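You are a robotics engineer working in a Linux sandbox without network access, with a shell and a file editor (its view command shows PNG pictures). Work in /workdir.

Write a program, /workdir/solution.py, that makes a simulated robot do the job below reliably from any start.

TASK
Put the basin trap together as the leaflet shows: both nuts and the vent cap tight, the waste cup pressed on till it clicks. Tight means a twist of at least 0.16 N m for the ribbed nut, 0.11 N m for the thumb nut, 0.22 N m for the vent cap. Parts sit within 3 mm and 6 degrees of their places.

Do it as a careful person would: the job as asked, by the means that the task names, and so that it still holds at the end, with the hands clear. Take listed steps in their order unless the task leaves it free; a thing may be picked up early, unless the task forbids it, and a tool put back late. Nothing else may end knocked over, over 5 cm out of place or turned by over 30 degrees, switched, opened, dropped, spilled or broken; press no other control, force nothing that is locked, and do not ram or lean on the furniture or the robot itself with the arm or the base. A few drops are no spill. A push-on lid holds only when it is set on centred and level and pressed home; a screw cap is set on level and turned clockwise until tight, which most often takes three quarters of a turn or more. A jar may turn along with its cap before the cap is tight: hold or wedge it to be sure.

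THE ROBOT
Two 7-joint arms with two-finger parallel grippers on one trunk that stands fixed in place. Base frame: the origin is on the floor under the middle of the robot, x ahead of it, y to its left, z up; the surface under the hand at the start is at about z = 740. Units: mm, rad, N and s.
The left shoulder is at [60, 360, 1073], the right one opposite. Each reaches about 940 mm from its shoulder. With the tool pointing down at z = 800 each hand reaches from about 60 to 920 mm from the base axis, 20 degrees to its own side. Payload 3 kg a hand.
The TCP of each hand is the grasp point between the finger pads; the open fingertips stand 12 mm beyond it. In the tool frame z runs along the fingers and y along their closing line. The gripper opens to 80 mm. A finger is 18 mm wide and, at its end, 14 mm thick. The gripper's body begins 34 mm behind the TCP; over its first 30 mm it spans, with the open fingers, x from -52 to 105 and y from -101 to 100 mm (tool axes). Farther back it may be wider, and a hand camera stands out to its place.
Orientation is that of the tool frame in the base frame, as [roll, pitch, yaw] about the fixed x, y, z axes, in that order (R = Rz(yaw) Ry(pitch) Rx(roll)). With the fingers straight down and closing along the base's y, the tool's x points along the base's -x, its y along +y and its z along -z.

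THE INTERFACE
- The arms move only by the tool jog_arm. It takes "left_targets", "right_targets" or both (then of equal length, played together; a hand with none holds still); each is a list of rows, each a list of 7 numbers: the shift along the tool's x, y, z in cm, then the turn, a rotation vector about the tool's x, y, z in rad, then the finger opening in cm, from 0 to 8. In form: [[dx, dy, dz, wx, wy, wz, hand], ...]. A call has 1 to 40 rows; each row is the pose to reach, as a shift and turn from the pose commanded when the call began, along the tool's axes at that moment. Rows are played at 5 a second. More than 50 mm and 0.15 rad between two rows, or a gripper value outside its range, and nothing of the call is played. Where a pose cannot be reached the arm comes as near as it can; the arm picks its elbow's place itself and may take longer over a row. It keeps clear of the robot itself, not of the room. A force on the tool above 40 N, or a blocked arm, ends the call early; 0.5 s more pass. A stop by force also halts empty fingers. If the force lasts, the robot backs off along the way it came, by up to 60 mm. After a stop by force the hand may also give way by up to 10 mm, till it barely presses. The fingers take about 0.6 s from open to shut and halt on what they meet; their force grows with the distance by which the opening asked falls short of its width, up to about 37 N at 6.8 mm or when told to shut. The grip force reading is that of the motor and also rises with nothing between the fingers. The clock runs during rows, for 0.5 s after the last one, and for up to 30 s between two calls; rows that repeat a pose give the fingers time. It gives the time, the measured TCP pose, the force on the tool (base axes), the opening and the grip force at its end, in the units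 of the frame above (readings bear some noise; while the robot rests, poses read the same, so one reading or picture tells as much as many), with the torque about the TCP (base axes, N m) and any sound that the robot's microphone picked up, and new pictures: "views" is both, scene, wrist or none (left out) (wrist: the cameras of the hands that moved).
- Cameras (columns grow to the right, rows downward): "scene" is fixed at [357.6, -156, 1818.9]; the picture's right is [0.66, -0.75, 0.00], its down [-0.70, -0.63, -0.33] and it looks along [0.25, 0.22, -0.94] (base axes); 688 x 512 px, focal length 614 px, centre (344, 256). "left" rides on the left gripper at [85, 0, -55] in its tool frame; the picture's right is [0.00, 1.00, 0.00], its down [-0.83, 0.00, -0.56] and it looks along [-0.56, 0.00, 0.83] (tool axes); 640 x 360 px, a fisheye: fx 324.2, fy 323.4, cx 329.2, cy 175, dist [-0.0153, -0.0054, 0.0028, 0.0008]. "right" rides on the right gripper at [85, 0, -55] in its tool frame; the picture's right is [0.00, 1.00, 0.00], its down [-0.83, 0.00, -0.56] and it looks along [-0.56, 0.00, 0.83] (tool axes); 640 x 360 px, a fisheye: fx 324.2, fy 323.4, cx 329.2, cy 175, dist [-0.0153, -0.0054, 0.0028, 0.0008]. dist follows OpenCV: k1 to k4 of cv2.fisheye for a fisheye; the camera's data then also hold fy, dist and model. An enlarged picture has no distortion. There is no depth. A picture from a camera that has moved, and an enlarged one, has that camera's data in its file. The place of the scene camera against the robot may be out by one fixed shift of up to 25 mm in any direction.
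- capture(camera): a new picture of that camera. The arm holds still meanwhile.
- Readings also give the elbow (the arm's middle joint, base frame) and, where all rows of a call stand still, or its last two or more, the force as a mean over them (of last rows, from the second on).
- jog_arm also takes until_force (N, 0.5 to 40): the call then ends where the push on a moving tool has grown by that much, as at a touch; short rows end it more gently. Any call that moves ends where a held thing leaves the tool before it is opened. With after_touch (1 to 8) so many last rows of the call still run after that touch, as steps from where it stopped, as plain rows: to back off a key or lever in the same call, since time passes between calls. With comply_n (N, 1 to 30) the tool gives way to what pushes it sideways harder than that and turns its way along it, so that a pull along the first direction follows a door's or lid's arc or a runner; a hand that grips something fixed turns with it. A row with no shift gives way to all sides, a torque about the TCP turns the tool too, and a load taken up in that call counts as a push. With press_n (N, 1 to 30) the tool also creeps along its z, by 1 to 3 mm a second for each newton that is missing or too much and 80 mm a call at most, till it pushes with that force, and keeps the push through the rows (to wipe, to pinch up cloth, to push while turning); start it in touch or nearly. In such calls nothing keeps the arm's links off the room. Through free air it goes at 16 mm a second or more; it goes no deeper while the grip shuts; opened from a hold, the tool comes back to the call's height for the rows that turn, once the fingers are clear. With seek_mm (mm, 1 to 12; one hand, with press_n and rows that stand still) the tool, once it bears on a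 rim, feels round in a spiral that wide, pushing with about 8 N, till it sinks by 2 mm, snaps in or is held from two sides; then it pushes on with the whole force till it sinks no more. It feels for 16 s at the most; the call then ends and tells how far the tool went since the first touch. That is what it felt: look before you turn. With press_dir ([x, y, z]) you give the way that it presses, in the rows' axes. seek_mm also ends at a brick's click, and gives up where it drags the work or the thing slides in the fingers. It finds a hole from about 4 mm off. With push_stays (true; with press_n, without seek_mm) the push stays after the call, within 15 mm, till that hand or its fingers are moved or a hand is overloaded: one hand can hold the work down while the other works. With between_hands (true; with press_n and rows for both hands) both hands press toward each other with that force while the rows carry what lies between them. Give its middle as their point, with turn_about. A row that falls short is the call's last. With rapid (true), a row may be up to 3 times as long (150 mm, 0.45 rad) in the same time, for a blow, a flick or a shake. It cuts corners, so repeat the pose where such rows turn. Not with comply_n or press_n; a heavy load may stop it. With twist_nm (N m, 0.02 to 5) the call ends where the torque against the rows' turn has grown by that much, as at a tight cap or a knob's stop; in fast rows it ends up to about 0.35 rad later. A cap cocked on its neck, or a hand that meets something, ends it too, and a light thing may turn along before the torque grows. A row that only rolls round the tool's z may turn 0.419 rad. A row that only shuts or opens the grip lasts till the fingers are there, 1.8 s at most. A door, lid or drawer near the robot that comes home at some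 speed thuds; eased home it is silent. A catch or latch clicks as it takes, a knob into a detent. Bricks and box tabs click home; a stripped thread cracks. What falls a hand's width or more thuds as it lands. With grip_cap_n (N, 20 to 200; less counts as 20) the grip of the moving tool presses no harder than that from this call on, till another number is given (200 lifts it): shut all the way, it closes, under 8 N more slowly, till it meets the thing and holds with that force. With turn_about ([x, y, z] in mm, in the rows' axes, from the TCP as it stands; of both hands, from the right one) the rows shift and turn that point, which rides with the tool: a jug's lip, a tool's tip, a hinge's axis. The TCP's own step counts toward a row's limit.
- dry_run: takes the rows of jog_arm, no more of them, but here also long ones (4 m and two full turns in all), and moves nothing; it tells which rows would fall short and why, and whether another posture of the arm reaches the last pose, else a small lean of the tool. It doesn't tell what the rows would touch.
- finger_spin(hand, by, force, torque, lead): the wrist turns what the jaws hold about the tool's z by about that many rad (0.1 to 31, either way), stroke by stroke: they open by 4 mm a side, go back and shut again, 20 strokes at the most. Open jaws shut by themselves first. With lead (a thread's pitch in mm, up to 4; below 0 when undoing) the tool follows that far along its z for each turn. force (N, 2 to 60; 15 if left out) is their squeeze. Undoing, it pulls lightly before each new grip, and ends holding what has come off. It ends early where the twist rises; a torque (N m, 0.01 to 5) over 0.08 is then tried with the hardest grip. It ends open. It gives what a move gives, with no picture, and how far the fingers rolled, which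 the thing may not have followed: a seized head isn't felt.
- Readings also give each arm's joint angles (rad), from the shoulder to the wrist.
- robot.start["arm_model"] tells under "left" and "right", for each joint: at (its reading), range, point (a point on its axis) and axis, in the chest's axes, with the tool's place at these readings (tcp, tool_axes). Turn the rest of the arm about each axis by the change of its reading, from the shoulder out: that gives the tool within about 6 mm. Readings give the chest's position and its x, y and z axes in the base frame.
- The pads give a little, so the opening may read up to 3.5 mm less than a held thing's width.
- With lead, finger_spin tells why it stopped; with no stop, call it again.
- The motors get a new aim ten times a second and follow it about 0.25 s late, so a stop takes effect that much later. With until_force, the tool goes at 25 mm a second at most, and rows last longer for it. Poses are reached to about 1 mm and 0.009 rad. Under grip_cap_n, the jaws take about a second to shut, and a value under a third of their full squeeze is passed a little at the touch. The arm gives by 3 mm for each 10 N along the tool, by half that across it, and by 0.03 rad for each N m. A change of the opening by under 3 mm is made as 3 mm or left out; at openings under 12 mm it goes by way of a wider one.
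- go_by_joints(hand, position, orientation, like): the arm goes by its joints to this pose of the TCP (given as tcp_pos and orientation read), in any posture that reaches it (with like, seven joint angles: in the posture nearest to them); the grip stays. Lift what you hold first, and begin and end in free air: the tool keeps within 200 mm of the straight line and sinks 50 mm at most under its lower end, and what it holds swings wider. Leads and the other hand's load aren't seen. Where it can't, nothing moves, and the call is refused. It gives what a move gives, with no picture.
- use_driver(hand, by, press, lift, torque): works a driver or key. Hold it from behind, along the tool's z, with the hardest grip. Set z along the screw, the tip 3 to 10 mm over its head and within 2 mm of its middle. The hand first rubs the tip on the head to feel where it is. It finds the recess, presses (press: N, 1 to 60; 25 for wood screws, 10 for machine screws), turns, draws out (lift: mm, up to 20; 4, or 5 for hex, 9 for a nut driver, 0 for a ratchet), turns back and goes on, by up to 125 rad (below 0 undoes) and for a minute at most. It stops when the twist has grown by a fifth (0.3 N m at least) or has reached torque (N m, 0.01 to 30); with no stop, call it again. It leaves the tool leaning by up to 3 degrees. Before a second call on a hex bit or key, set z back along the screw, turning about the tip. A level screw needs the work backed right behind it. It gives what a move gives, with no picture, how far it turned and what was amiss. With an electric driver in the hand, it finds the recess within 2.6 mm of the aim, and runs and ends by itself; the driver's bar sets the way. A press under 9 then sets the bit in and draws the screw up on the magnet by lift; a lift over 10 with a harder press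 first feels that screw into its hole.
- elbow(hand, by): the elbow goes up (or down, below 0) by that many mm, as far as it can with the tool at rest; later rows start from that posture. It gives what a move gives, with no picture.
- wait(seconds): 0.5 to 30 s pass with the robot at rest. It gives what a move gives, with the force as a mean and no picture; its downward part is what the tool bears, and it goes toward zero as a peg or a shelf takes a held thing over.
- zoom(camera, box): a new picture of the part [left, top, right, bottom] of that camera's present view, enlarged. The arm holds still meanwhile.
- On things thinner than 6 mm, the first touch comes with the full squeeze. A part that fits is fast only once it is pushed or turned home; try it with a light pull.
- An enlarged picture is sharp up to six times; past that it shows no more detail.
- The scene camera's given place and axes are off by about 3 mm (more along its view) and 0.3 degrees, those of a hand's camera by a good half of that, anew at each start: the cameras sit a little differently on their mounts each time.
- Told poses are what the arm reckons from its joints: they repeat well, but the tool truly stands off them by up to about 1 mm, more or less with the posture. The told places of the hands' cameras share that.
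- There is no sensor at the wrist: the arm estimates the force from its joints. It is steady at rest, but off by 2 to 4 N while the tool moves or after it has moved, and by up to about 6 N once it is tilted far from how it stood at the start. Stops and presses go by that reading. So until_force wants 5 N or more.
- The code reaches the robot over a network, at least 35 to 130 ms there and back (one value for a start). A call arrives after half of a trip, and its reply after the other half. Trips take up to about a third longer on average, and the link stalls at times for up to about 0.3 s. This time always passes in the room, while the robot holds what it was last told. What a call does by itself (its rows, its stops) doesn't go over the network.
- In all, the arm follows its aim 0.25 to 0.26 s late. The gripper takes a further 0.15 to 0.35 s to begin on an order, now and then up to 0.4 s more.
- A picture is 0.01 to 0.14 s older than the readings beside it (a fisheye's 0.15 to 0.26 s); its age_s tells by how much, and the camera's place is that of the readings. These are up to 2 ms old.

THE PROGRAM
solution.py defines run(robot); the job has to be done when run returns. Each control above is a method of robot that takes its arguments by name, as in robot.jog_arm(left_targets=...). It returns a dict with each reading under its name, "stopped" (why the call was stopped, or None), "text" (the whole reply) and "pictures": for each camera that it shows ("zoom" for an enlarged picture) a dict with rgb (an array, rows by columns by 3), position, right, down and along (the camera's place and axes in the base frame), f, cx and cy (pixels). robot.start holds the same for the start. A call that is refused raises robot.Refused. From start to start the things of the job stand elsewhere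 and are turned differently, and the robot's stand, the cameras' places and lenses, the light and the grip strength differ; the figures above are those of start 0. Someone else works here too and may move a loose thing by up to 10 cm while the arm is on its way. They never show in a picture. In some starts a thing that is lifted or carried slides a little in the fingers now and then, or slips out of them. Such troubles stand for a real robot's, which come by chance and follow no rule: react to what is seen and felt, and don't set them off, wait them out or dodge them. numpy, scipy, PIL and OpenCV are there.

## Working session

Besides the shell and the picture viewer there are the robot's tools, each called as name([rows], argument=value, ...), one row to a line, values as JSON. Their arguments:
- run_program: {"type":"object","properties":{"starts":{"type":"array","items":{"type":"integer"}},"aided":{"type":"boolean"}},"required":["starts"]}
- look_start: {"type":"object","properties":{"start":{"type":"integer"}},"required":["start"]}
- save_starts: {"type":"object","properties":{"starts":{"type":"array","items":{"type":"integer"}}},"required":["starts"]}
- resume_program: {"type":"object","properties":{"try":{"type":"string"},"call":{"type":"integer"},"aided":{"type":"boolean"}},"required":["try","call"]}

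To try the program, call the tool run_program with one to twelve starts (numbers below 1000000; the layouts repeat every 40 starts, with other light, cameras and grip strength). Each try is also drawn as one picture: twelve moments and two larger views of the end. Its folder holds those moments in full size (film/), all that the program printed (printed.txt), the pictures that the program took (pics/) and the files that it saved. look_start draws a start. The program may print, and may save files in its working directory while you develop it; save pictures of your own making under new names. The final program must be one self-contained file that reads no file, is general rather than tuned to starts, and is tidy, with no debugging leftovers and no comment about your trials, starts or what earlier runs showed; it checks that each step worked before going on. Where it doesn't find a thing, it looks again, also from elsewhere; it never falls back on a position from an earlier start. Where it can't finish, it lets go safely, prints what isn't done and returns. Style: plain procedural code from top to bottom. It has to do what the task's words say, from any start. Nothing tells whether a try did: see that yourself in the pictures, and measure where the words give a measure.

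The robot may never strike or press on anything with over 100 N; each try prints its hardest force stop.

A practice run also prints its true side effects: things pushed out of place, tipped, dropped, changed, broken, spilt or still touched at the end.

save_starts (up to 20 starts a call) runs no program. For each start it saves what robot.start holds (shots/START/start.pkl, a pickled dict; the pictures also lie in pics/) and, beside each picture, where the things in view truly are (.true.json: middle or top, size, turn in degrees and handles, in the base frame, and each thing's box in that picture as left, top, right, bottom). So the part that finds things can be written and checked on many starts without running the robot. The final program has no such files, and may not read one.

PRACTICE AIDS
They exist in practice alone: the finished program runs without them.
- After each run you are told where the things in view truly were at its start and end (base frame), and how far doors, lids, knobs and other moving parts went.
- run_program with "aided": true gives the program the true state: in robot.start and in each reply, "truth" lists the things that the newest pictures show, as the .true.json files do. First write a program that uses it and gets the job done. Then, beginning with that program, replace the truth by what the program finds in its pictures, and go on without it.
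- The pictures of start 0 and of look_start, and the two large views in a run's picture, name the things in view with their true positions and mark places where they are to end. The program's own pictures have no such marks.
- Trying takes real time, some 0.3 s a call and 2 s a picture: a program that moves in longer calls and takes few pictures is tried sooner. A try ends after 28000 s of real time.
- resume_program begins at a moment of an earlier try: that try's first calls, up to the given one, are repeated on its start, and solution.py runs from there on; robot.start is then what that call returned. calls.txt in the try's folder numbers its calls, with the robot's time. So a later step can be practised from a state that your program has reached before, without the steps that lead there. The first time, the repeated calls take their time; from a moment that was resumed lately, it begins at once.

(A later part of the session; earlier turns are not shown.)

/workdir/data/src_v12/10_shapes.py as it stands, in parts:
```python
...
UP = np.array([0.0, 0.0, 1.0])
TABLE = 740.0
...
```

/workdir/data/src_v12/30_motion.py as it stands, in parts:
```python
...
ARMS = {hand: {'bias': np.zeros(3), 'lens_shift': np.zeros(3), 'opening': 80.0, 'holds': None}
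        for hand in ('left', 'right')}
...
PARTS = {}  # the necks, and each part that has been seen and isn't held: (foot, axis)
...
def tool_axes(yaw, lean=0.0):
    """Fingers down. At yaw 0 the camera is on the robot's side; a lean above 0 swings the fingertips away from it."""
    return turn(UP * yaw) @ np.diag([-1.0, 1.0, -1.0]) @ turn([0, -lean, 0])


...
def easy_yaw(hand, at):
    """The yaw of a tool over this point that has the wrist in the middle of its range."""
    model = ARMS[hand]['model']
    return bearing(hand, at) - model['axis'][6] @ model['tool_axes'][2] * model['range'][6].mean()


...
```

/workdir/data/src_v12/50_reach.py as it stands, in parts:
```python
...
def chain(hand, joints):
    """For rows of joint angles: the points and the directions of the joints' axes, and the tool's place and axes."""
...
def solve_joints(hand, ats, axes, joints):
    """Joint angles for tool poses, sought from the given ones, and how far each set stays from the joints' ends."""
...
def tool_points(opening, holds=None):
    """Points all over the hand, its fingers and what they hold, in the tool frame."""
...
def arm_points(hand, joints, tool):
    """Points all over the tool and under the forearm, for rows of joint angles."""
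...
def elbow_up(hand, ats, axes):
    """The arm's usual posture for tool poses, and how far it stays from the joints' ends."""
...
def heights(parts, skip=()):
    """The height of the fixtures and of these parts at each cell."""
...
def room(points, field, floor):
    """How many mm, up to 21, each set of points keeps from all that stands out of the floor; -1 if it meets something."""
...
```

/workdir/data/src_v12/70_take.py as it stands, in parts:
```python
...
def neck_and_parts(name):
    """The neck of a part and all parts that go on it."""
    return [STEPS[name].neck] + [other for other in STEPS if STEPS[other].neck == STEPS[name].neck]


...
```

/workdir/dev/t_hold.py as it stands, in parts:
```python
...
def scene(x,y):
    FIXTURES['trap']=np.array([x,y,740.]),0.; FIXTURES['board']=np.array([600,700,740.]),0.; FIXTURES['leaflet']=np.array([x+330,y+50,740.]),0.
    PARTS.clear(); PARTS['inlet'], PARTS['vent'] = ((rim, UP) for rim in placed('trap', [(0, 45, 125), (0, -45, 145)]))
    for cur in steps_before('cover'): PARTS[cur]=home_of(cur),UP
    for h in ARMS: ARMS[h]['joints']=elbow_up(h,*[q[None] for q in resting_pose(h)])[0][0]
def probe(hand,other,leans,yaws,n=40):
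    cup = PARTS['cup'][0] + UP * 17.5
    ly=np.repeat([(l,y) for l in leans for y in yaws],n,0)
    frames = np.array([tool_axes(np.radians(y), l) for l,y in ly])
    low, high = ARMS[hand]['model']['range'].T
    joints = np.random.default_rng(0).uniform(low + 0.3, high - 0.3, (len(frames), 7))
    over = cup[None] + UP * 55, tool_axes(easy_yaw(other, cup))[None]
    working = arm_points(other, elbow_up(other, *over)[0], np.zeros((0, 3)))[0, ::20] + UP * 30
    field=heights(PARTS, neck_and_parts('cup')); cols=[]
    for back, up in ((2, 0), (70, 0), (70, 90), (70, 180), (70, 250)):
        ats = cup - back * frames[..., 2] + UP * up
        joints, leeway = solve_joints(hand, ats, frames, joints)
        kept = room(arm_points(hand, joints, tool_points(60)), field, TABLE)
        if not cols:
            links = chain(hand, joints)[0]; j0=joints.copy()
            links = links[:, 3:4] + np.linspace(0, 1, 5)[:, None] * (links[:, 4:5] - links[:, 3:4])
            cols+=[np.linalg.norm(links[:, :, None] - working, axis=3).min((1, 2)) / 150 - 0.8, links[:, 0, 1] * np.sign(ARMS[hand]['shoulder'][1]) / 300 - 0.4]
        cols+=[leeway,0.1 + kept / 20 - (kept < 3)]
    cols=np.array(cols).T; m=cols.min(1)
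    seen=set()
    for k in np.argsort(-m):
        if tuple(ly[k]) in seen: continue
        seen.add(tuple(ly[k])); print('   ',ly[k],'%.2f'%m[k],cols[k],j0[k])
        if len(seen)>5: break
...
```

View /tmp/m.png

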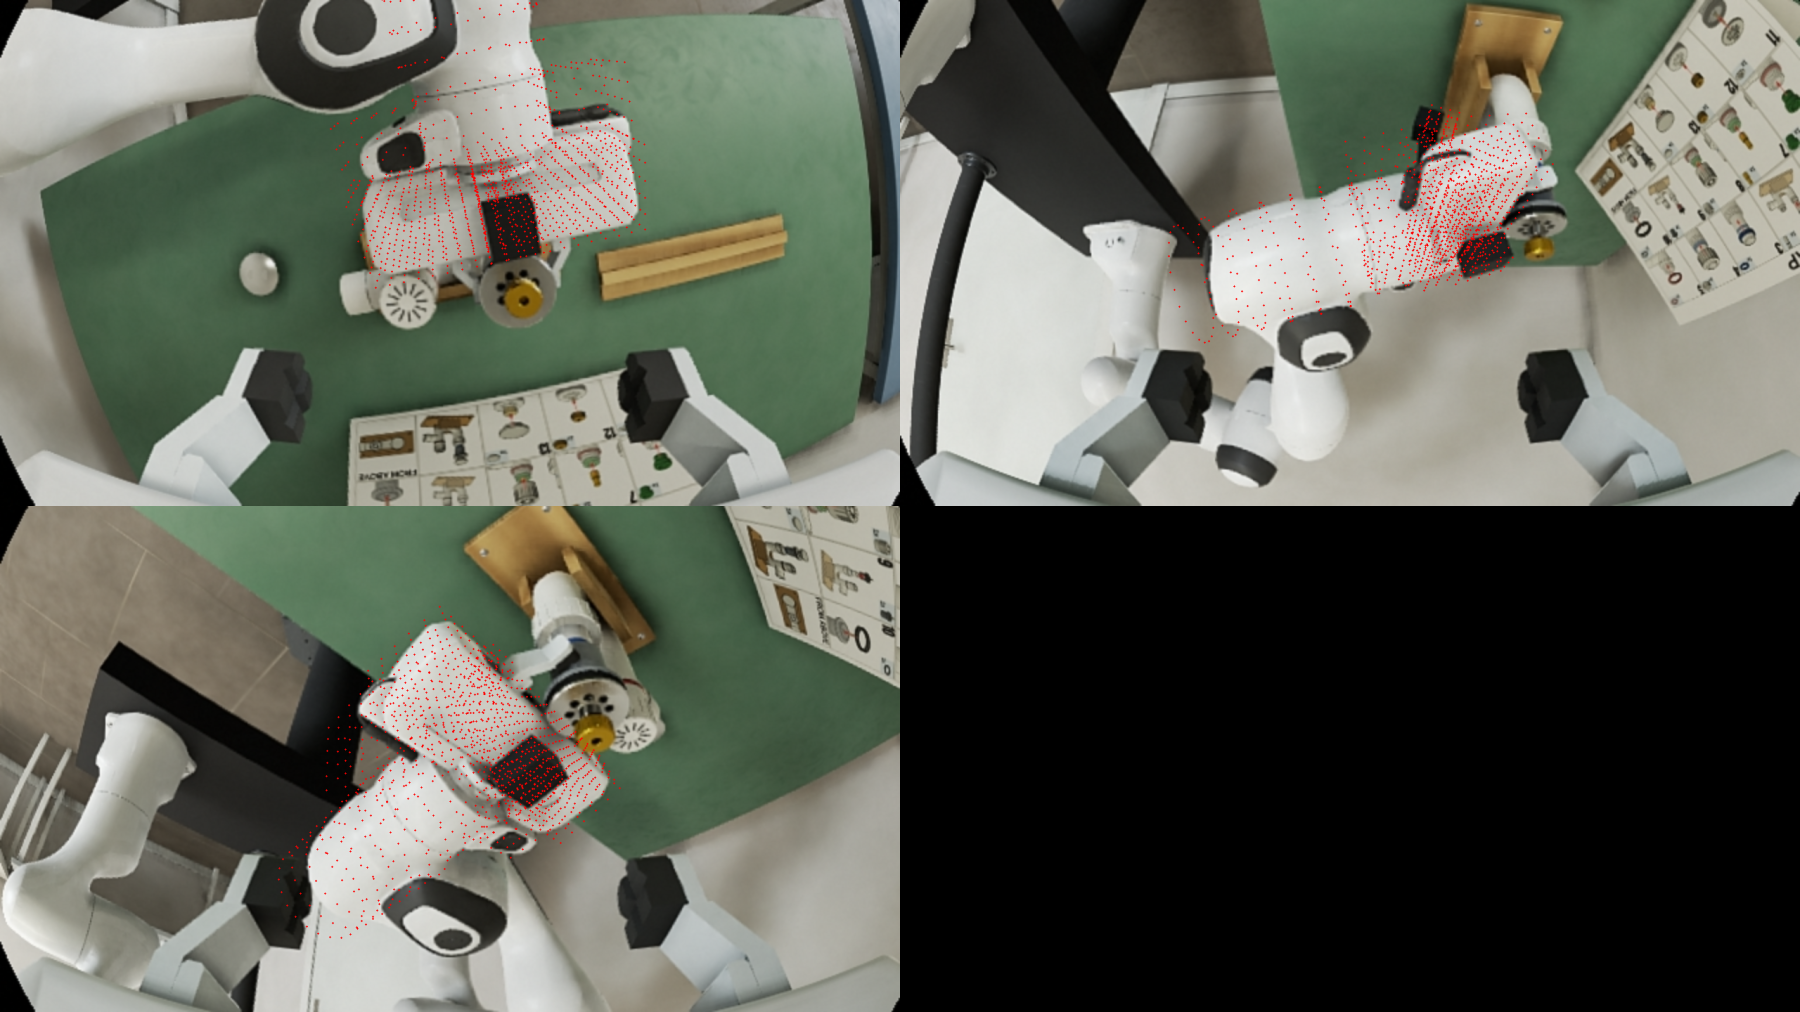

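```bash
cd /workdir; cat > /tmp/a.py <<'E'
import sys; sys.path.insert(0,'dev')
from t_hold import *
print(ARMS['left']['model']['range'][6],ARMS['right']['model']['range'][6])
def probe2(hand,other,leans,yaws,n=150):
    cup = PARTS['cup'][0] + UP * 17.5
    ly=np.repeat([(l,y) for l in leans for y in yaws],n,0)
    frames = np.array([tool_axes(np.radians(y), l) for l,y in ly])
    low, high = ARMS[hand]['model']['range'].T
    joints = np.random.default_rng(0).uniform(low + 0.3, high - 0.3, (len(frames), 7))
    over = cup[None] + UP * 55, tool_axes(easy_yaw(other, cup))[None]
    working = arm_points(other, elbow_up(other, *over)[0], np.zeros((0, 3)))[0, ::20] + UP * 30
    field=heights(PARTS, neck_and_parts('cup')); cols=[]
    for back, up in ((6, 0), (70, 0), (70, 90), (70, 180), (70, 250)):
        ats = cup - back * frames[..., 2] + UP * up
        joints, leeway = solve_joints(hand, ats, frames, joints)
        if not cols:
            k=leeway>0; joints,leeway,frames,ly,ats=joints[k],leeway[k],frames[k],ly[k],ats[k]
            links = chain(hand, joints)[0]; j0=joints.copy()
            links = links[:, 3:4] + np.linspace(0, 1, 5)[:, None] * (links[:, 4:5] - links[:, 3:4])
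            cols+=[np.linalg.norm(links[:, :, None] - working, axis=3).min((1, 2)) / 150 - 0.8, links[:, 0, 1] * np.sign(ARMS[hand]['shoulder'][1]) / 300 - 0.4]
        kept = room(arm_points(hand, joints, tool_points(60)), field, TABLE)
        cols+=[leeway,0.1 + kept / 20 - (kept < 3)]
    cols=np.array(cols).T; m=cols.min(1); seen=set()
    for k in np.argsort(-m):
        key=tuple(ly[k])
        if key not in seen and len(seen)<9: seen.add(key); print(ly[k],'%.2f'%m[k],cols[k],j0[k])
np.set_printoptions(suppress=True,precision=2,linewidth=200)
for x,y in ((690,120),(790,70)):
    scene(x,y); print(x,y); probe2('right','left',(1.5,1.42),np.arange(-48,25,6))
E
python3 /tmp/a.py
```

```text
[[-2.86 -1.73 -2.86  0.1  -2.86 -0.58 -3.65]
 [ 2.86  1.73  2.86  3.04  2.86  3.12  2.08]]
[-3.65  2.08] [-3.65  2.08]
690 120
[  1.42 -24.  ] 0.15 [0.57 0.22 0.15 1.15 0.16 1.15 0.21 1.15 0.25 1.15 0.27 1.15] [ 0.32  1.51  1.24  1.16 -2.72  1.8   1.89]
[  1.42 -30.  ] 0.11 [0.62 0.13 0.11 1.15 0.13 1.15 0.16 1.15 0.17 1.15 0.19 1.15] [-2.72 -1.57 -1.85  0.97 -2.75  1.85  1.86]
[  1.42 -18.  ] 0.11 [0.58 0.31 0.11 0.85 0.14 1.15 0.19 1.15 0.24 1.15 0.26 1.15] [ 0.22  1.49  1.24  1.29 -2.75  1.73  1.89]
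[  1.5 -24. ] 0.10 [0.62 0.19 0.13 1.15 0.1  1.15 0.19 1.15 0.3  1.15 0.32 1.15] [ 0.37  1.45  1.12  1.13 -2.67  1.79  1.95]
[  1.5 -30. ] 0.10 [0.67 0.1  0.16 1.15 0.15 1.15 0.24 1.15 0.26 1.15 0.27 1.15] [ 0.47  1.52  1.15  0.94 -2.67  1.84  1.91]
[1.42 0.  ] 0.07 [0.52 0.51 0.07 0.85 0.1  1.15 0.19 1.15 0.29 1.15 0.36 1.15] [ 0.04  1.36  1.17  1.53 -2.79  1.43  1.94]
[  1.42 -12.  ] 0.05 [0.58 0.4  0.05 0.85 0.08 1.15 0.14 1.15 0.2  1.15 0.24 1.15] [ 0.14  1.48  1.26  1.4  -2.81  1.66  1.88]
[  1.5 -18. ] 0.01 [0.56 0.24 0.04 0.85 0.01 1.15 0.1  1.15 0.21 1.15 0.3  1.15] [ 0.33  1.32  0.99  1.26 -2.56  1.68  2.03]
[1.5 0. ] 0.01 [0.59 0.46 0.05 0.85 0.01 1.15 0.1  1.15 0.21 1.15 0.3  1.15] [ 0.09  1.3   1.07  1.53 -2.79  1.45  2.03]
790 70
[  1.5 -24. ] 0.15 [0.72 0.2  0.15 1.15 0.15 1.15 0.22 1.15 0.27 1.15 0.29 1.15] [ 0.36  1.53  1.09  0.83 -2.72  1.52  1.88]
[  1.42 -24.  ] 0.14 [0.61 0.2  0.2  1.15 0.14 1.15 0.23 1.15 0.34 1.15 0.44 1.15] [ 0.36  1.47  1.04  0.85 -2.57  1.48  1.88]
[  1.5 -18. ] 0.10 [0.67 0.3  0.15 1.15 0.1  1.15 0.19 1.15 0.3  1.15 0.34 1.15] [ 0.26  1.45  1.05  1.02 -2.71  1.46  1.93]
[  1.42 -18.  ] 0.10 [0.56 0.3  0.16 1.15 0.1  1.15 0.19 1.15 0.3  1.15 0.4  1.15] [ 0.26  1.4   1.02  1.02 -2.58  1.42  1.92]
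[  1.42 -12.  ] 0.09 [0.55 0.38 0.14 1.15 0.09 1.15 0.18 1.15 0.29 1.15 0.39 1.15] [ 0.17  1.38  1.03  1.14 -2.64  1.34  1.93]
[ 1.42 -6.  ] 0.07 [0.56 0.48 0.07 1.15 0.1  1.15 0.19 1.15 0.28 1.15 0.34 1.15] [ 0.06  1.43  1.15  1.23 -2.79  1.28  1.89]
[1.5 0. ] 0.02 [0.6  0.5  0.03 0.85 0.02 1.15 0.11 1.15 0.22 1.15 0.32 1.15] [ 0.06  1.35  1.03  1.28 -2.84  1.19  2.01]
[1.42 0.  ] 0.00 [0.48 0.47 0.05 0.85 0.   1.15 0.1  1.15 0.21 1.15 0.32 1.15] [ 0.11  1.25  0.92  1.27 -2.65  1.11  2.03]
[1.42 6.  ] 0.00 [0.48 0.53 0.05 0.4  0.   1.15 0.1  1.15 0.22 1.15 0.33 1.15] [ 0.04  1.27  0.96  1.3  -2.75  1.01  2.02]
```

```bash
cd /workdir; ls src dev data; wc -l src/*
```

```text
data:
70_take_with_drag.py
final_v10.py
final_v11.py
final_v12.py
final_v8.py
final_v9.py
fixtures.pkl
rfails_a.pkl
rfails_b.pkl
shift1.txt
src_v1
src_v10
src_v11
src_v12
src_v2
src_v3
src_v4
src_v5
src_v6
src_v7
src_v8
src_v9
src_v9a
survey_0.pkl
survey_1.pkl
survey_10.pkl
survey_11.pkl
survey_12.pkl
survey_13.pkl
survey_14.pkl
survey_15.pkl
survey_16.pkl
survey_17.pkl
survey_18.pkl
survey_19.pkl
survey_2.pkl
survey_3.pkl
survey_4.pkl
survey_5.pkl
survey_6.pkl
survey_7.pkl
survey_8.pkl
survey_9.pkl

dev:
base0.py
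cal.py
calls.py
dbg.py
dd.py
dig.py
ed.py
exp.py
lint.py
log.py
mk.sh
rs.sh
seg.sh
sheet.py
t_222.py
t_725.py
t_bias.py
t_c106.py
t_cap.py
t_case.py
t_cast.py
t_casts.py
t_col.py
t_drag.py
t_fall.py
t_fit.py
t_grip.py
t_hold.py
t_hold2.py
t_hold3.py
t_inplace.py
t_joints.py
t_l3.py
t_mc.py
t_near.py
t_ortho.py
t_parts.py
t_replay.py
t_rf.py
t_ring_see.py
t_rings.py
t_rmc.py
t_shift.py
t_slips.py
t_spin.py
t_stand.py
t_sur.py
t_tight.py
t_trap.py
t_two.py
t_var.py
util.py
x_drop.py
x_edge.py
x_gasket.py
x_lean.py
x_ring.py
x_slip.py
x_slip2.py

src:
10_shapes.py
20_fit.py
30_motion.py
40_survey.py
50_reach.py
60_look.py
65_search.py
70_take.py
80_mount.py
   199 src/10_shapes.py
   151 src/20_fit.py
   187 src/30_motion.py
   235 src/40_survey.py
   255 src/50_reach.py
   131 src/60_look.py
    97 src/65_search.py
   438 src/70_take.py
   301 src/80_mount.py
  1994 total
```

```bash
cd /workdir; cat src/10_shapes.py src/30_motion.py
```

```text
"""Puts the basin trap together as the leaflet shows. Units: mm, rad, N."""
from collections import namedtuple

import cv2
import numpy as np
from scipy.optimize import least_squares, linear_sum_assignment
from scipy.spatial.transform import Rotation

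UP = np.array([0.0, 0.0, 1.0])
TABLE = 740.0
CHANCE = np.random.default_rng(0)


# ---------------------------------------------------------------- the parts

def ring_profile(inner, outer, height, inner_bevel, outer_bevel):
    a, b = inner_bevel, outer_bevel
    return [(inner + a, 0), (outer - b, 0), (outer, b), (outer, height - b), (outer - b, height),
            (inner + a, height), (inner, height - a), (inner, a)]


# Every part is round. Its half section is a list of (radius, height over its foot).
# The two necks of the trap body count their heights from their rims.
PROFILE = {
    'pipe': [(13.35, 0), (15, 0), (15.95, 1), (15.95, 56.1), (16, 56.1), (16, 62), (15.95, 62), (15.95, 84),
             (15, 85), (13.35, 85)],
    'washer': ring_profile(16.5, 20.65, 8, 1.0, 0.8),
    'nut': [(22.7, 0), (25.9, 0), (25.9, 23.8), (24.7, 25), (16.75, 25), (16.75, 22.5), (21.4, 22.5), (21.4, 1.3)],
    'ring': ring_profile(18.55, 23.4, 5, 1.3, 1.3),
    'seat': [(0, 0), (10.8, 0), (12, 1.2), (12, 14.3), (15.95, 14.3), (15.95, 22), (14.95, 23), (9.65, 23), (8.45, 21.8),
             (8.45, 3), (0, 3)],
    'float': [(0, 0), (7.1, 0), (8, 0.9), (8, 15), (7.1, 15.9), (6, 15.9), (6, 31.8), (5.15, 32.7), (0, 32.7)],
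    'cap': [(19.65, 0), (22.75, 0), (22.75, 39.5), (21.5, 40.8), (0, 40.8), (0, 38), (18.4, 38), (18.4, 1.25)],
    'cup': [(16.5, 0), (20.4, 0), (20.4, 35.8), (28.3, 35.8), (28.3, 39.2), (20.4, 39.2), (20.4, 43.3), (19.4, 44.3),
            (17.35, 44.3), (17.35, 26), (4.5, 26), (4.5, 42.7), (3, 42.7), (3, 66.5), (2, 67.5), (0, 67.5), (0, 22),
            (16.5, 22)],
    'gasket': ring_profile(20.9, 28.3, 6, 1.0, 0.4),
    'strainer': [(3.6, 0), (28.3, 0), (28.3, 2), (27.3, 3), (8, 3), (8, 11), (3.6, 11)],
    'thumb': [(4.35, 0), (11.85, 0), (12.35, 0.6), (12.35, 11), (11.35, 12), (3.7, 12), (3.35, 11.65), (3.35, 1)],
    'cover': [(15, 0), (16.4, 0), (17.15, 0.8), (17.15, 11.6), (26.9, 11.6), (26.9, 16.25), (18, 18.8), (9, 20.4), (0, 21),
              (0, 11.6), (13.5, 11.6), (13.5, 1.5)],
    'inlet': [(16.4, -40), (20.85, -40), (20.85, -1), (19.85, 0), (17.9, 0), (16.4, -1.5)],
    'vent': [(12.5, -45), (20.85, -45), (20.85, -22), (23.35, -22), (23.35, -18), (17.95, -18), (17.95, -1.2),
             (16.75, 0), (13.7, 0), (12.5, -1.2)],
}
RADIUS = {name: max(r for r, z in section) for name, section in PROFILE.items()}
BORE = {name: min(r for r, z in section) for name, section in PROFILE.items()}
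HEIGHT = {name: max(z for r, z in section) for name, section in PROFILE.items()}
RINGS = ('washer', 'ring', 'gasket')
TITLE = {'pipe': 'inlet pipe', 'washer': 'blue washer', 'nut': 'ribbed nut', 'ring': 'red ring', 'seat': 'valve seat',
         'float': 'valve float', 'cap': 'vent cap', 'cup': 'waste cup', 'gasket': 'black gasket', 'strainer': 'strainer',
         'thumb': 'thumb nut', 'cover': 'drain cover', 'inlet': 'inlet neck', 'vent': 'vent neck'}

# The leaflet's steps in their order. Each gives the part's neck and what it is aimed at, then three heights of its
# foot over the neck's rim: where it is clear of everything, where the hand brings it, and where it ends.
Step = namedtuple('Step', 'neck guide clear set_on home')
STEPS = {
    'pipe': Step('inlet', 'inlet', 0, -30.5, -30.5),
    'washer': Step('inlet', 'pipe', 54.5, 52.5, 0),
    'nut': Step('inlet', 'pipe', 54.5, -4.5, -13.5),
    'ring': Step('vent', 'vent', 0, -1.2, -18),
    'seat': Step('vent', 'vent', 0, -14.3, -14.3),
    'float': Step('vent', 'seat', 8.7, -11.5, -11),
    'cap': Step('vent', 'seat', 22.5, -2.4, -12),
    'cup': Step('inlet', 'pipe', 54.5, 36.4, 35.1),
    'gasket': Step('inlet', 'cup', 102.6, 78, 74.3),
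    'strainer': Step('inlet', 'cup', 102.6, 80.4, 80.4),
    'thumb': Step('inlet', 'cup', 102.6, 96.7, 91.8),
    'cover': Step('inlet', 'thumb', 104, 92, 92),
}
# The height of the fingertips over a part's foot and the opening that the jaws then read. Rings are held by their wall.
GRIP = {'pipe': (62, 31.2), 'washer': (1.6, 5), 'nut': (17, 50.7), 'ring': (1.4, 5.5), 'seat': (15.5, 31.2),
        'float': (22, 10.6), 'cap': (22, 45.5), 'cup': (28, 55.6), 'gasket': (1.4, 7.8), 'strainer': (4, 14.8),
        'thumb': (2.2, 23.6), 'cover': (5, 52.4)}
# A part that has fallen over is gripped where it is widest, so far over its foot.
WAIST = {'pipe': 60, 'nut': 15, 'seat': 18, 'float': 14, 'cap': 22, 'cup': 37.5, 'strainer': 3, 'thumb': 9, 'cover': 13.5}
# The twist to which the threads are turned (N m), well over what counts as tight, and their pitch.
THREADS = {'nut': (0.3, 3), 'cap': (0.36, 3), 'thumb': (0.2, 1)}
# A ring is tipped by so much as it goes on, so that its far side hooks over first.
HOOK = {'washer': 0.11, 'ring': 0.11, 'gasket': 0.0}
# The jaws open so far to let go of a ring.
RELEASE = {'washer': 18, 'ring': 17, 'gasket': 13}
FINGERTIP = 12.3
PALM = 34.0


def steps_before(name):
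    return list(STEPS)[:list(STEPS).index(name)]


# ---------------------------------------------------------------- geometry

def unit(v):
    return v / np.maximum(np.linalg.norm(v, axis=-1, keepdims=True), 1e-9)


def turn(vector):
    return Rotation.from_rotvec(vector).as_matrix()


def angle_between(a, b):
    return float(np.arccos(np.clip(a @ b, -1, 1)))


def swing(a, b):
    """The shortest turn that takes the direction a to b."""
    normal = np.cross(a, b)
    if np.linalg.norm(normal) < 1e-6:
        normal = np.cross(a, [0.6, 0.8, 0.0])
    return turn(unit(normal) * angle_between(a, b))


def circle(radius, height, count):
    a = (np.arange(count) + 0.5) * 2 * np.pi / count
    return np.c_[radius * np.cos(a), radius * np.sin(a), np.full(count, float(height))]


def hull_points(name, foot, axis, above=-99):
    """Points on the rims of a part that stands with its foot and axis as given."""
    local = np.vstack([circle(r, max(z, above), 20) for r, z in PROFILE[name]])
    return foot + local @ swing(UP, axis).T


def skin(name):
    """Circles on a part's surface, about a millimetre apart."""
    section = np.array(PROFILE[name], float)
    return np.array([circle(*(a + (b - a) * s), 20) for a, b in zip(section, np.roll(section, -1, 0))
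                     for s in np.arange(0, 1, 1 / np.ceil(np.linalg.norm(b - a)))])


SKIN = {name: skin(name) for name in PROFILE}


def resting_tilts(name):
    """For each degree of tilt, the tilt (rad) at which a part comes to rest when it is let go so on the table."""
    rims, tilts = SKIN[name][:, 0], np.radians(np.arange(181))
    radii = np.hypot(rims[:, 0], rims[:, 1])
    moments = cv2.moments(np.float32(PROFILE[name]))
    middle = moments['m11'] / moments['m10']
    height = (np.outer(np.sin(tilts), radii) + np.outer(np.cos(tilts), middle - rims[:, 2])).max(1)
    lower = np.array([max(k - 3, 0) + height[max(k - 3, 0):k + 4].argmin() for k in range(181)])
    for _ in range(7):
        lower = lower[lower]
    return tilts[lower]


RESTS = {name: resting_tilts(name) for name in STEPS}


def tilt_of(axis):
    return angle_between(axis, UP)


def upright(name, axis):
    """Tells whether a part stands straight enough to be gripped in the usual way."""
    return tilt_of(axis) < (0.15 if name in RINGS else 0.45)


def on_its_side(axis):
    return np.hypot(*axis[:2]) > 0.15


def on_edge(name, axis):
    return name in RINGS and tilt_of(axis) > 1


def level(axis):
    return abs(axis[2]) > np.cos(0.04)


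def leaning(tilt, towards):
    """The axis of a part that is tilted so far in this direction."""
    return np.array([np.sin(tilt) * np.cos(towards), np.sin(tilt) * np.sin(towards), np.cos(tilt)])


def middle_of(name, foot, axis):
    return foot + axis * HEIGHT[name] / 2


def project(picture, points):
    """The pixels at which a picture shows points of the base frame."""
    d = (points - picture['position']) @ np.array([picture['right'], picture['down'], picture['along']]).T
    x, y, z = d[..., 0], d[..., 1], d[..., 2]
    if picture.get('model') == 'fisheye':
        r = np.maximum(np.hypot(x, y), 1e-6)
        t = np.arctan2(r, z)
        scale = t * np.polyval([*picture['dist'][::-1], 1], t * t) / r
    else:
        scale = 1 / np.maximum(z, 1e-3)
    return np.stack([picture['cx'] - 0.5 + picture['f'] * x * scale,
                     picture['cy'] - 0.5 + picture.get('fy', picture['f']) * y * scale], -1)


def paint_hull(mask, picture, points):
    if ((points - picture['position']) @ picture['along']).min() > 1 or picture.get('model') == 'fisheye':
        pixels = np.clip(project(picture, points), -5000, 5000).round().astype(np.int32)
        cv2.fillConvexPoly(mask, cv2.convexHull(pixels), 1)


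# ---------------------------------------------------------------- moving and looking

ARMS = {hand: {'bias': np.zeros(3), 'lens_shift': np.zeros(3), 'opening': 80.0, 'holds': None}
        for hand in ('left', 'right')}
FIXTURES = {}  # trap, board and leaflet: (middle of the foot, yaw)
PARTS = {}  # the necks, and each part that has been seen and isn't held: (foot, axis)
LAST_SEEN = {}  # each part whose place is in doubt: where to look for it first
MOUNTED = []
PUSHED = []
CLICKS = []
MISSED = []  # the place and the closing line of each grip that has failed


class Trouble(Exception):
    """A step did not go as it should."""


def note(reply):
    """Keeps the readings of a reply."""
    for hand, arm in ARMS.items():
        if hand + '_tcp_pos' in reply:
            at = reply[hand + '_tcp_pos'] + arm['bias']
            if np.linalg.norm(at - arm.get('at', 0)) > 0.3:
                arm['aim'] = at
            arm['at'] = at
            arm['axes'] = Rotation.from_euler('xyz', reply[hand + '_orientation']).as_matrix()
            arm['width'] = reply[hand + '_width']
            arm['force'] = np.array(reply[hand + '_ft_force'], float)
            arm['joints'] = np.array(reply[hand + '_joint angles'], float)
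    if 'snap' in str(reply.get('heard')) or 'click' in str(reply.get('heard')):
        CLICKS.append(reply['heard'])
    return reply


def read_start(robot):
    note(robot.start)
    for hand, arm in ARMS.items():
        lens = {key: value for key, value in robot.start['pictures'][hand].items() if key != 'rgb'}
        for key in ('right', 'down', 'along'):
            lens[key] = lens[key] @ arm['axes']
        lens['position'] = (lens['position'] - arm['at']) @ arm['axes']
        model = {key: np.array(value, float) for key, value in robot.start['arm_model'][hand].items()}
        for key in ('point', 'axis', 'tcp', 'tool_axes'):
            model[key] = model[key] @ robot.start['chest axes']
        for key in ('point', 'tcp'):
            model[key] += robot.start['chest position']
        arm.update(model=model, shoulder=model['point'][0], lens=lens)


def tool_axes(yaw, lean=0.0):
    """Fingers down. At yaw 0 the camera is on the robot's side; a lean above 0 swings the fingertips away from it."""
    return turn(UP * yaw) @ np.diag([-1.0, 1.0, -1.0]) @ turn([0, -lean, 0])


def bearing(hand, at):
    """The direction in which points lie from the hand's shoulder."""
    offset = at - ARMS[hand]['shoulder']
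    return np.arctan2(offset[..., 1], offset[..., 0])


def easy_yaw(hand, at):
    """The yaw of a tool over this point that has the wrist in the middle of its range."""
    model = ARMS[hand]['model']
    return bearing(hand, at) - model['axis'][6] @ model['tool_axes'][2] * model['range'][6].mean()


def heading(hand, at, axes):
    """The tool's yaw, counted so that it runs on without a jump over the whole range of the wrist."""
    middle = easy_yaw(hand, at)
    return middle + (np.arctan2(-axes[..., 0, 1], axes[..., 1, 1]) - middle + np.pi) % (2 * np.pi) - np.pi


def poses_between(hand, start, end, step):
    """Tool poses along a straight line, so many mm apart at most. The wrist turns the way that is open to it."""
    yaw = heading(hand, *end) - heading(hand, *start)
    tip = Rotation.from_matrix(start[1].T @ turn(-UP * yaw) @ end[1]).as_rotvec()
    count = int(max(np.linalg.norm(end[0] - start[0]) / step, (abs(yaw) + np.linalg.norm(tip)) / 0.14)) + 1
    return [(start[0] + (end[0] - start[0]) * s, turn(UP * yaw * s) @ start[1] @ turn(tip * s))
            for s in np.arange(1, count + 1) / count]


def follow(robot, hand, poses, **options):
    """Takes the tool through these poses, one a row. Gives the reason if it was stopped on the way.

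    Rows count from the pose last commanded (the aim), round which the measured one scatters."""
    arm = ARMS[hand]
    while poses:
        turned = np.cumsum([np.linalg.norm(a[1] - b[1]) for a, b in zip([(0, arm['axes'])] + poses, poses)])
        count = min(np.searchsorted(turned, 4.0), 40)
        batch, poses = poses[:count], poses[count:]
        rows = [[*map(float, (at - arm['aim']) @ arm['axes'] / 10),
                 *map(float, Rotation.from_matrix(arm['axes'].T @ axes).as_rotvec()), arm['opening'] / 10]
                for at, axes in batch]
        reply = note(robot.jog_arm(**{hand + '_targets': rows}, **{key: value for key, value in options.items() if value}))
        if arm['holds'] and ('left the tool' in (reply['stopped'] or '') or arm['width'] < 0.4 * arm['holds']['width']):
            raise lost(hand)
        miss = arm['at'] - batch[-1][0]
        if reply['stopped'] or ('out of reach' in reply['text'] and np.linalg.norm(miss) > 4):
            return reply['stopped'] or 'out of reach'
        if np.linalg.norm(miss) < 2.5:
            arm['aim'] = batch[-1][0] + 0.35 * miss


def lost(hand):
    """Notes that a part has slipped out of a hand, and gives the trouble to raise."""
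    arm = ARMS[hand]
    name, arm['holds'] = arm['holds']['name'], None
    LAST_SEEN[name] = arm['at']
    return Trouble(f'the {TITLE[name]} slipped out of the fingers')


def move(robot, hand, at=None, axes=None, opening=None, step=30.0, rest=0, **options):
    """Moves the tool in a straight line by so many mm a row, then rests for some rows. Gives the reason of a stop."""
    arm = ARMS[hand]
    goal = arm['at'] if at is None else at, arm['axes'] if axes is None else axes
    if opening is not None:
        arm['opening'] = float(np.clip(opening, 0, 80))
    return follow(robot, hand, poses_between(hand, (arm['at'], arm['axes']), goal, step) + [goal] * rest, **options)


def load_pose(hand):
    """The foot and the axis of the part that a hand holds."""
    arm = ARMS[hand]
    return arm['at'] + arm['axes'] @ arm['holds']['foot'], arm['axes'] @ arm['holds']['axis']


def hand_camera(hand):
    """The data of a hand's camera where it is now."""
    arm = ARMS[hand]
    camera = dict(arm['lens'], position=arm['at'] + arm['axes'] @ (arm['lens']['position'] + arm['lens_shift']))
    for key in ('right', 'down', 'along'):
        camera[key] = arm['axes'] @ camera[key]
    return camera


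def box_corners(x, y, z):
    return np.array([(a, b, c) for a in x for b in y for c in z], float)


def finger_mask(picture, at, axes, width):
    """What a hand's own fingers cover in its picture."""
    mask, gap = np.zeros(picture['rgb'].shape[:2], np.uint8), width / 2
    pad = box_corners((-10.5, 10.5), (gap - 1.5, gap + 16), (-12, 12.5))
    shank = np.vstack([box_corners((-11, 11), (gap + 5, gap + 17), [-10]),
                       box_corners((-12, 12), (gap + 14, gap + 29), [-36])])
    for side in (-1, 1):
        for corners in (pad, shank):
            paint_hull(mask, picture, at + (corners * [1, side, 1]) @ axes.T)
    return mask


def close_up(robot, hand, points, margin):
    """An enlarged picture of these points with so many mm round them; what stands before them is marked as hidden."""
    arm, camera = ARMS[hand], hand_camera(hand)
    pixels = project(camera, points)
    border = margin * camera['f'] / np.linalg.norm(points.mean(0) - camera['position'])
    low, high = np.maximum(pixels.min(0) - border, 0), np.minimum(pixels.max(0) + border, [640, 360])
    if (high - low).min() < 12:
        raise Trouble('the place is out of view')
    picture = dict(robot.zoom(camera=hand, box=[int(v) for v in (*low, *high)])['pictures']['zoom'])
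    picture['position'] = picture['position'] + arm['axes'] @ arm['lens_shift'] + arm['bias']
    picture['hidden'] = finger_mask(picture, arm['at'], arm['axes'], arm['width'])
    if points[:, 2].min() < TABLE + 40 and not arm['holds']:
        hide_fixtures(picture, points[:, 2].max() - TABLE)
        middle, eye = points.mean(0)[:2], picture['position'][:2]
        for name, (foot, axis) in PARTS.items():
            place = middle_of(name, foot, axis)[:2]
            if np.linalg.norm(place - middle) > 15 and np.linalg.norm(place - eye) < np.linalg.norm(middle - eye):
                paint_hull(picture['hidden'], picture, hull_points(name, foot, axis))
    return picture


def stack_under(name, foot):
    """The neck and the mounted parts that share this part's place, each with the height of its foot over this one's."""
    return [(other, PARTS[other][0][2] - foot[2]) for other in ('inlet', 'vent', *MOUNTED)
            if other != name and np.linalg.norm((PARTS[other][0] - foot)[:2]) < 10]


def measure(robot, hand, name, foot, axis=UP, sideways=3.0, above=-12, **search):
    """The fit of a part or a neck to an enlarged picture."""
    holds = ARMS[hand]['holds']
    picture = close_up(robot, hand, hull_points(name, foot, axis, above), sideways + 3)
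    if holds and holds['name'] != name:
        paint_hull(picture['hidden'], picture, hull_points(holds['name'], *load_pose(hand)))
    return fit_part(picture, name, foot, axis, sideways, above=above, stack=stack_under(name, foot), **search)
```

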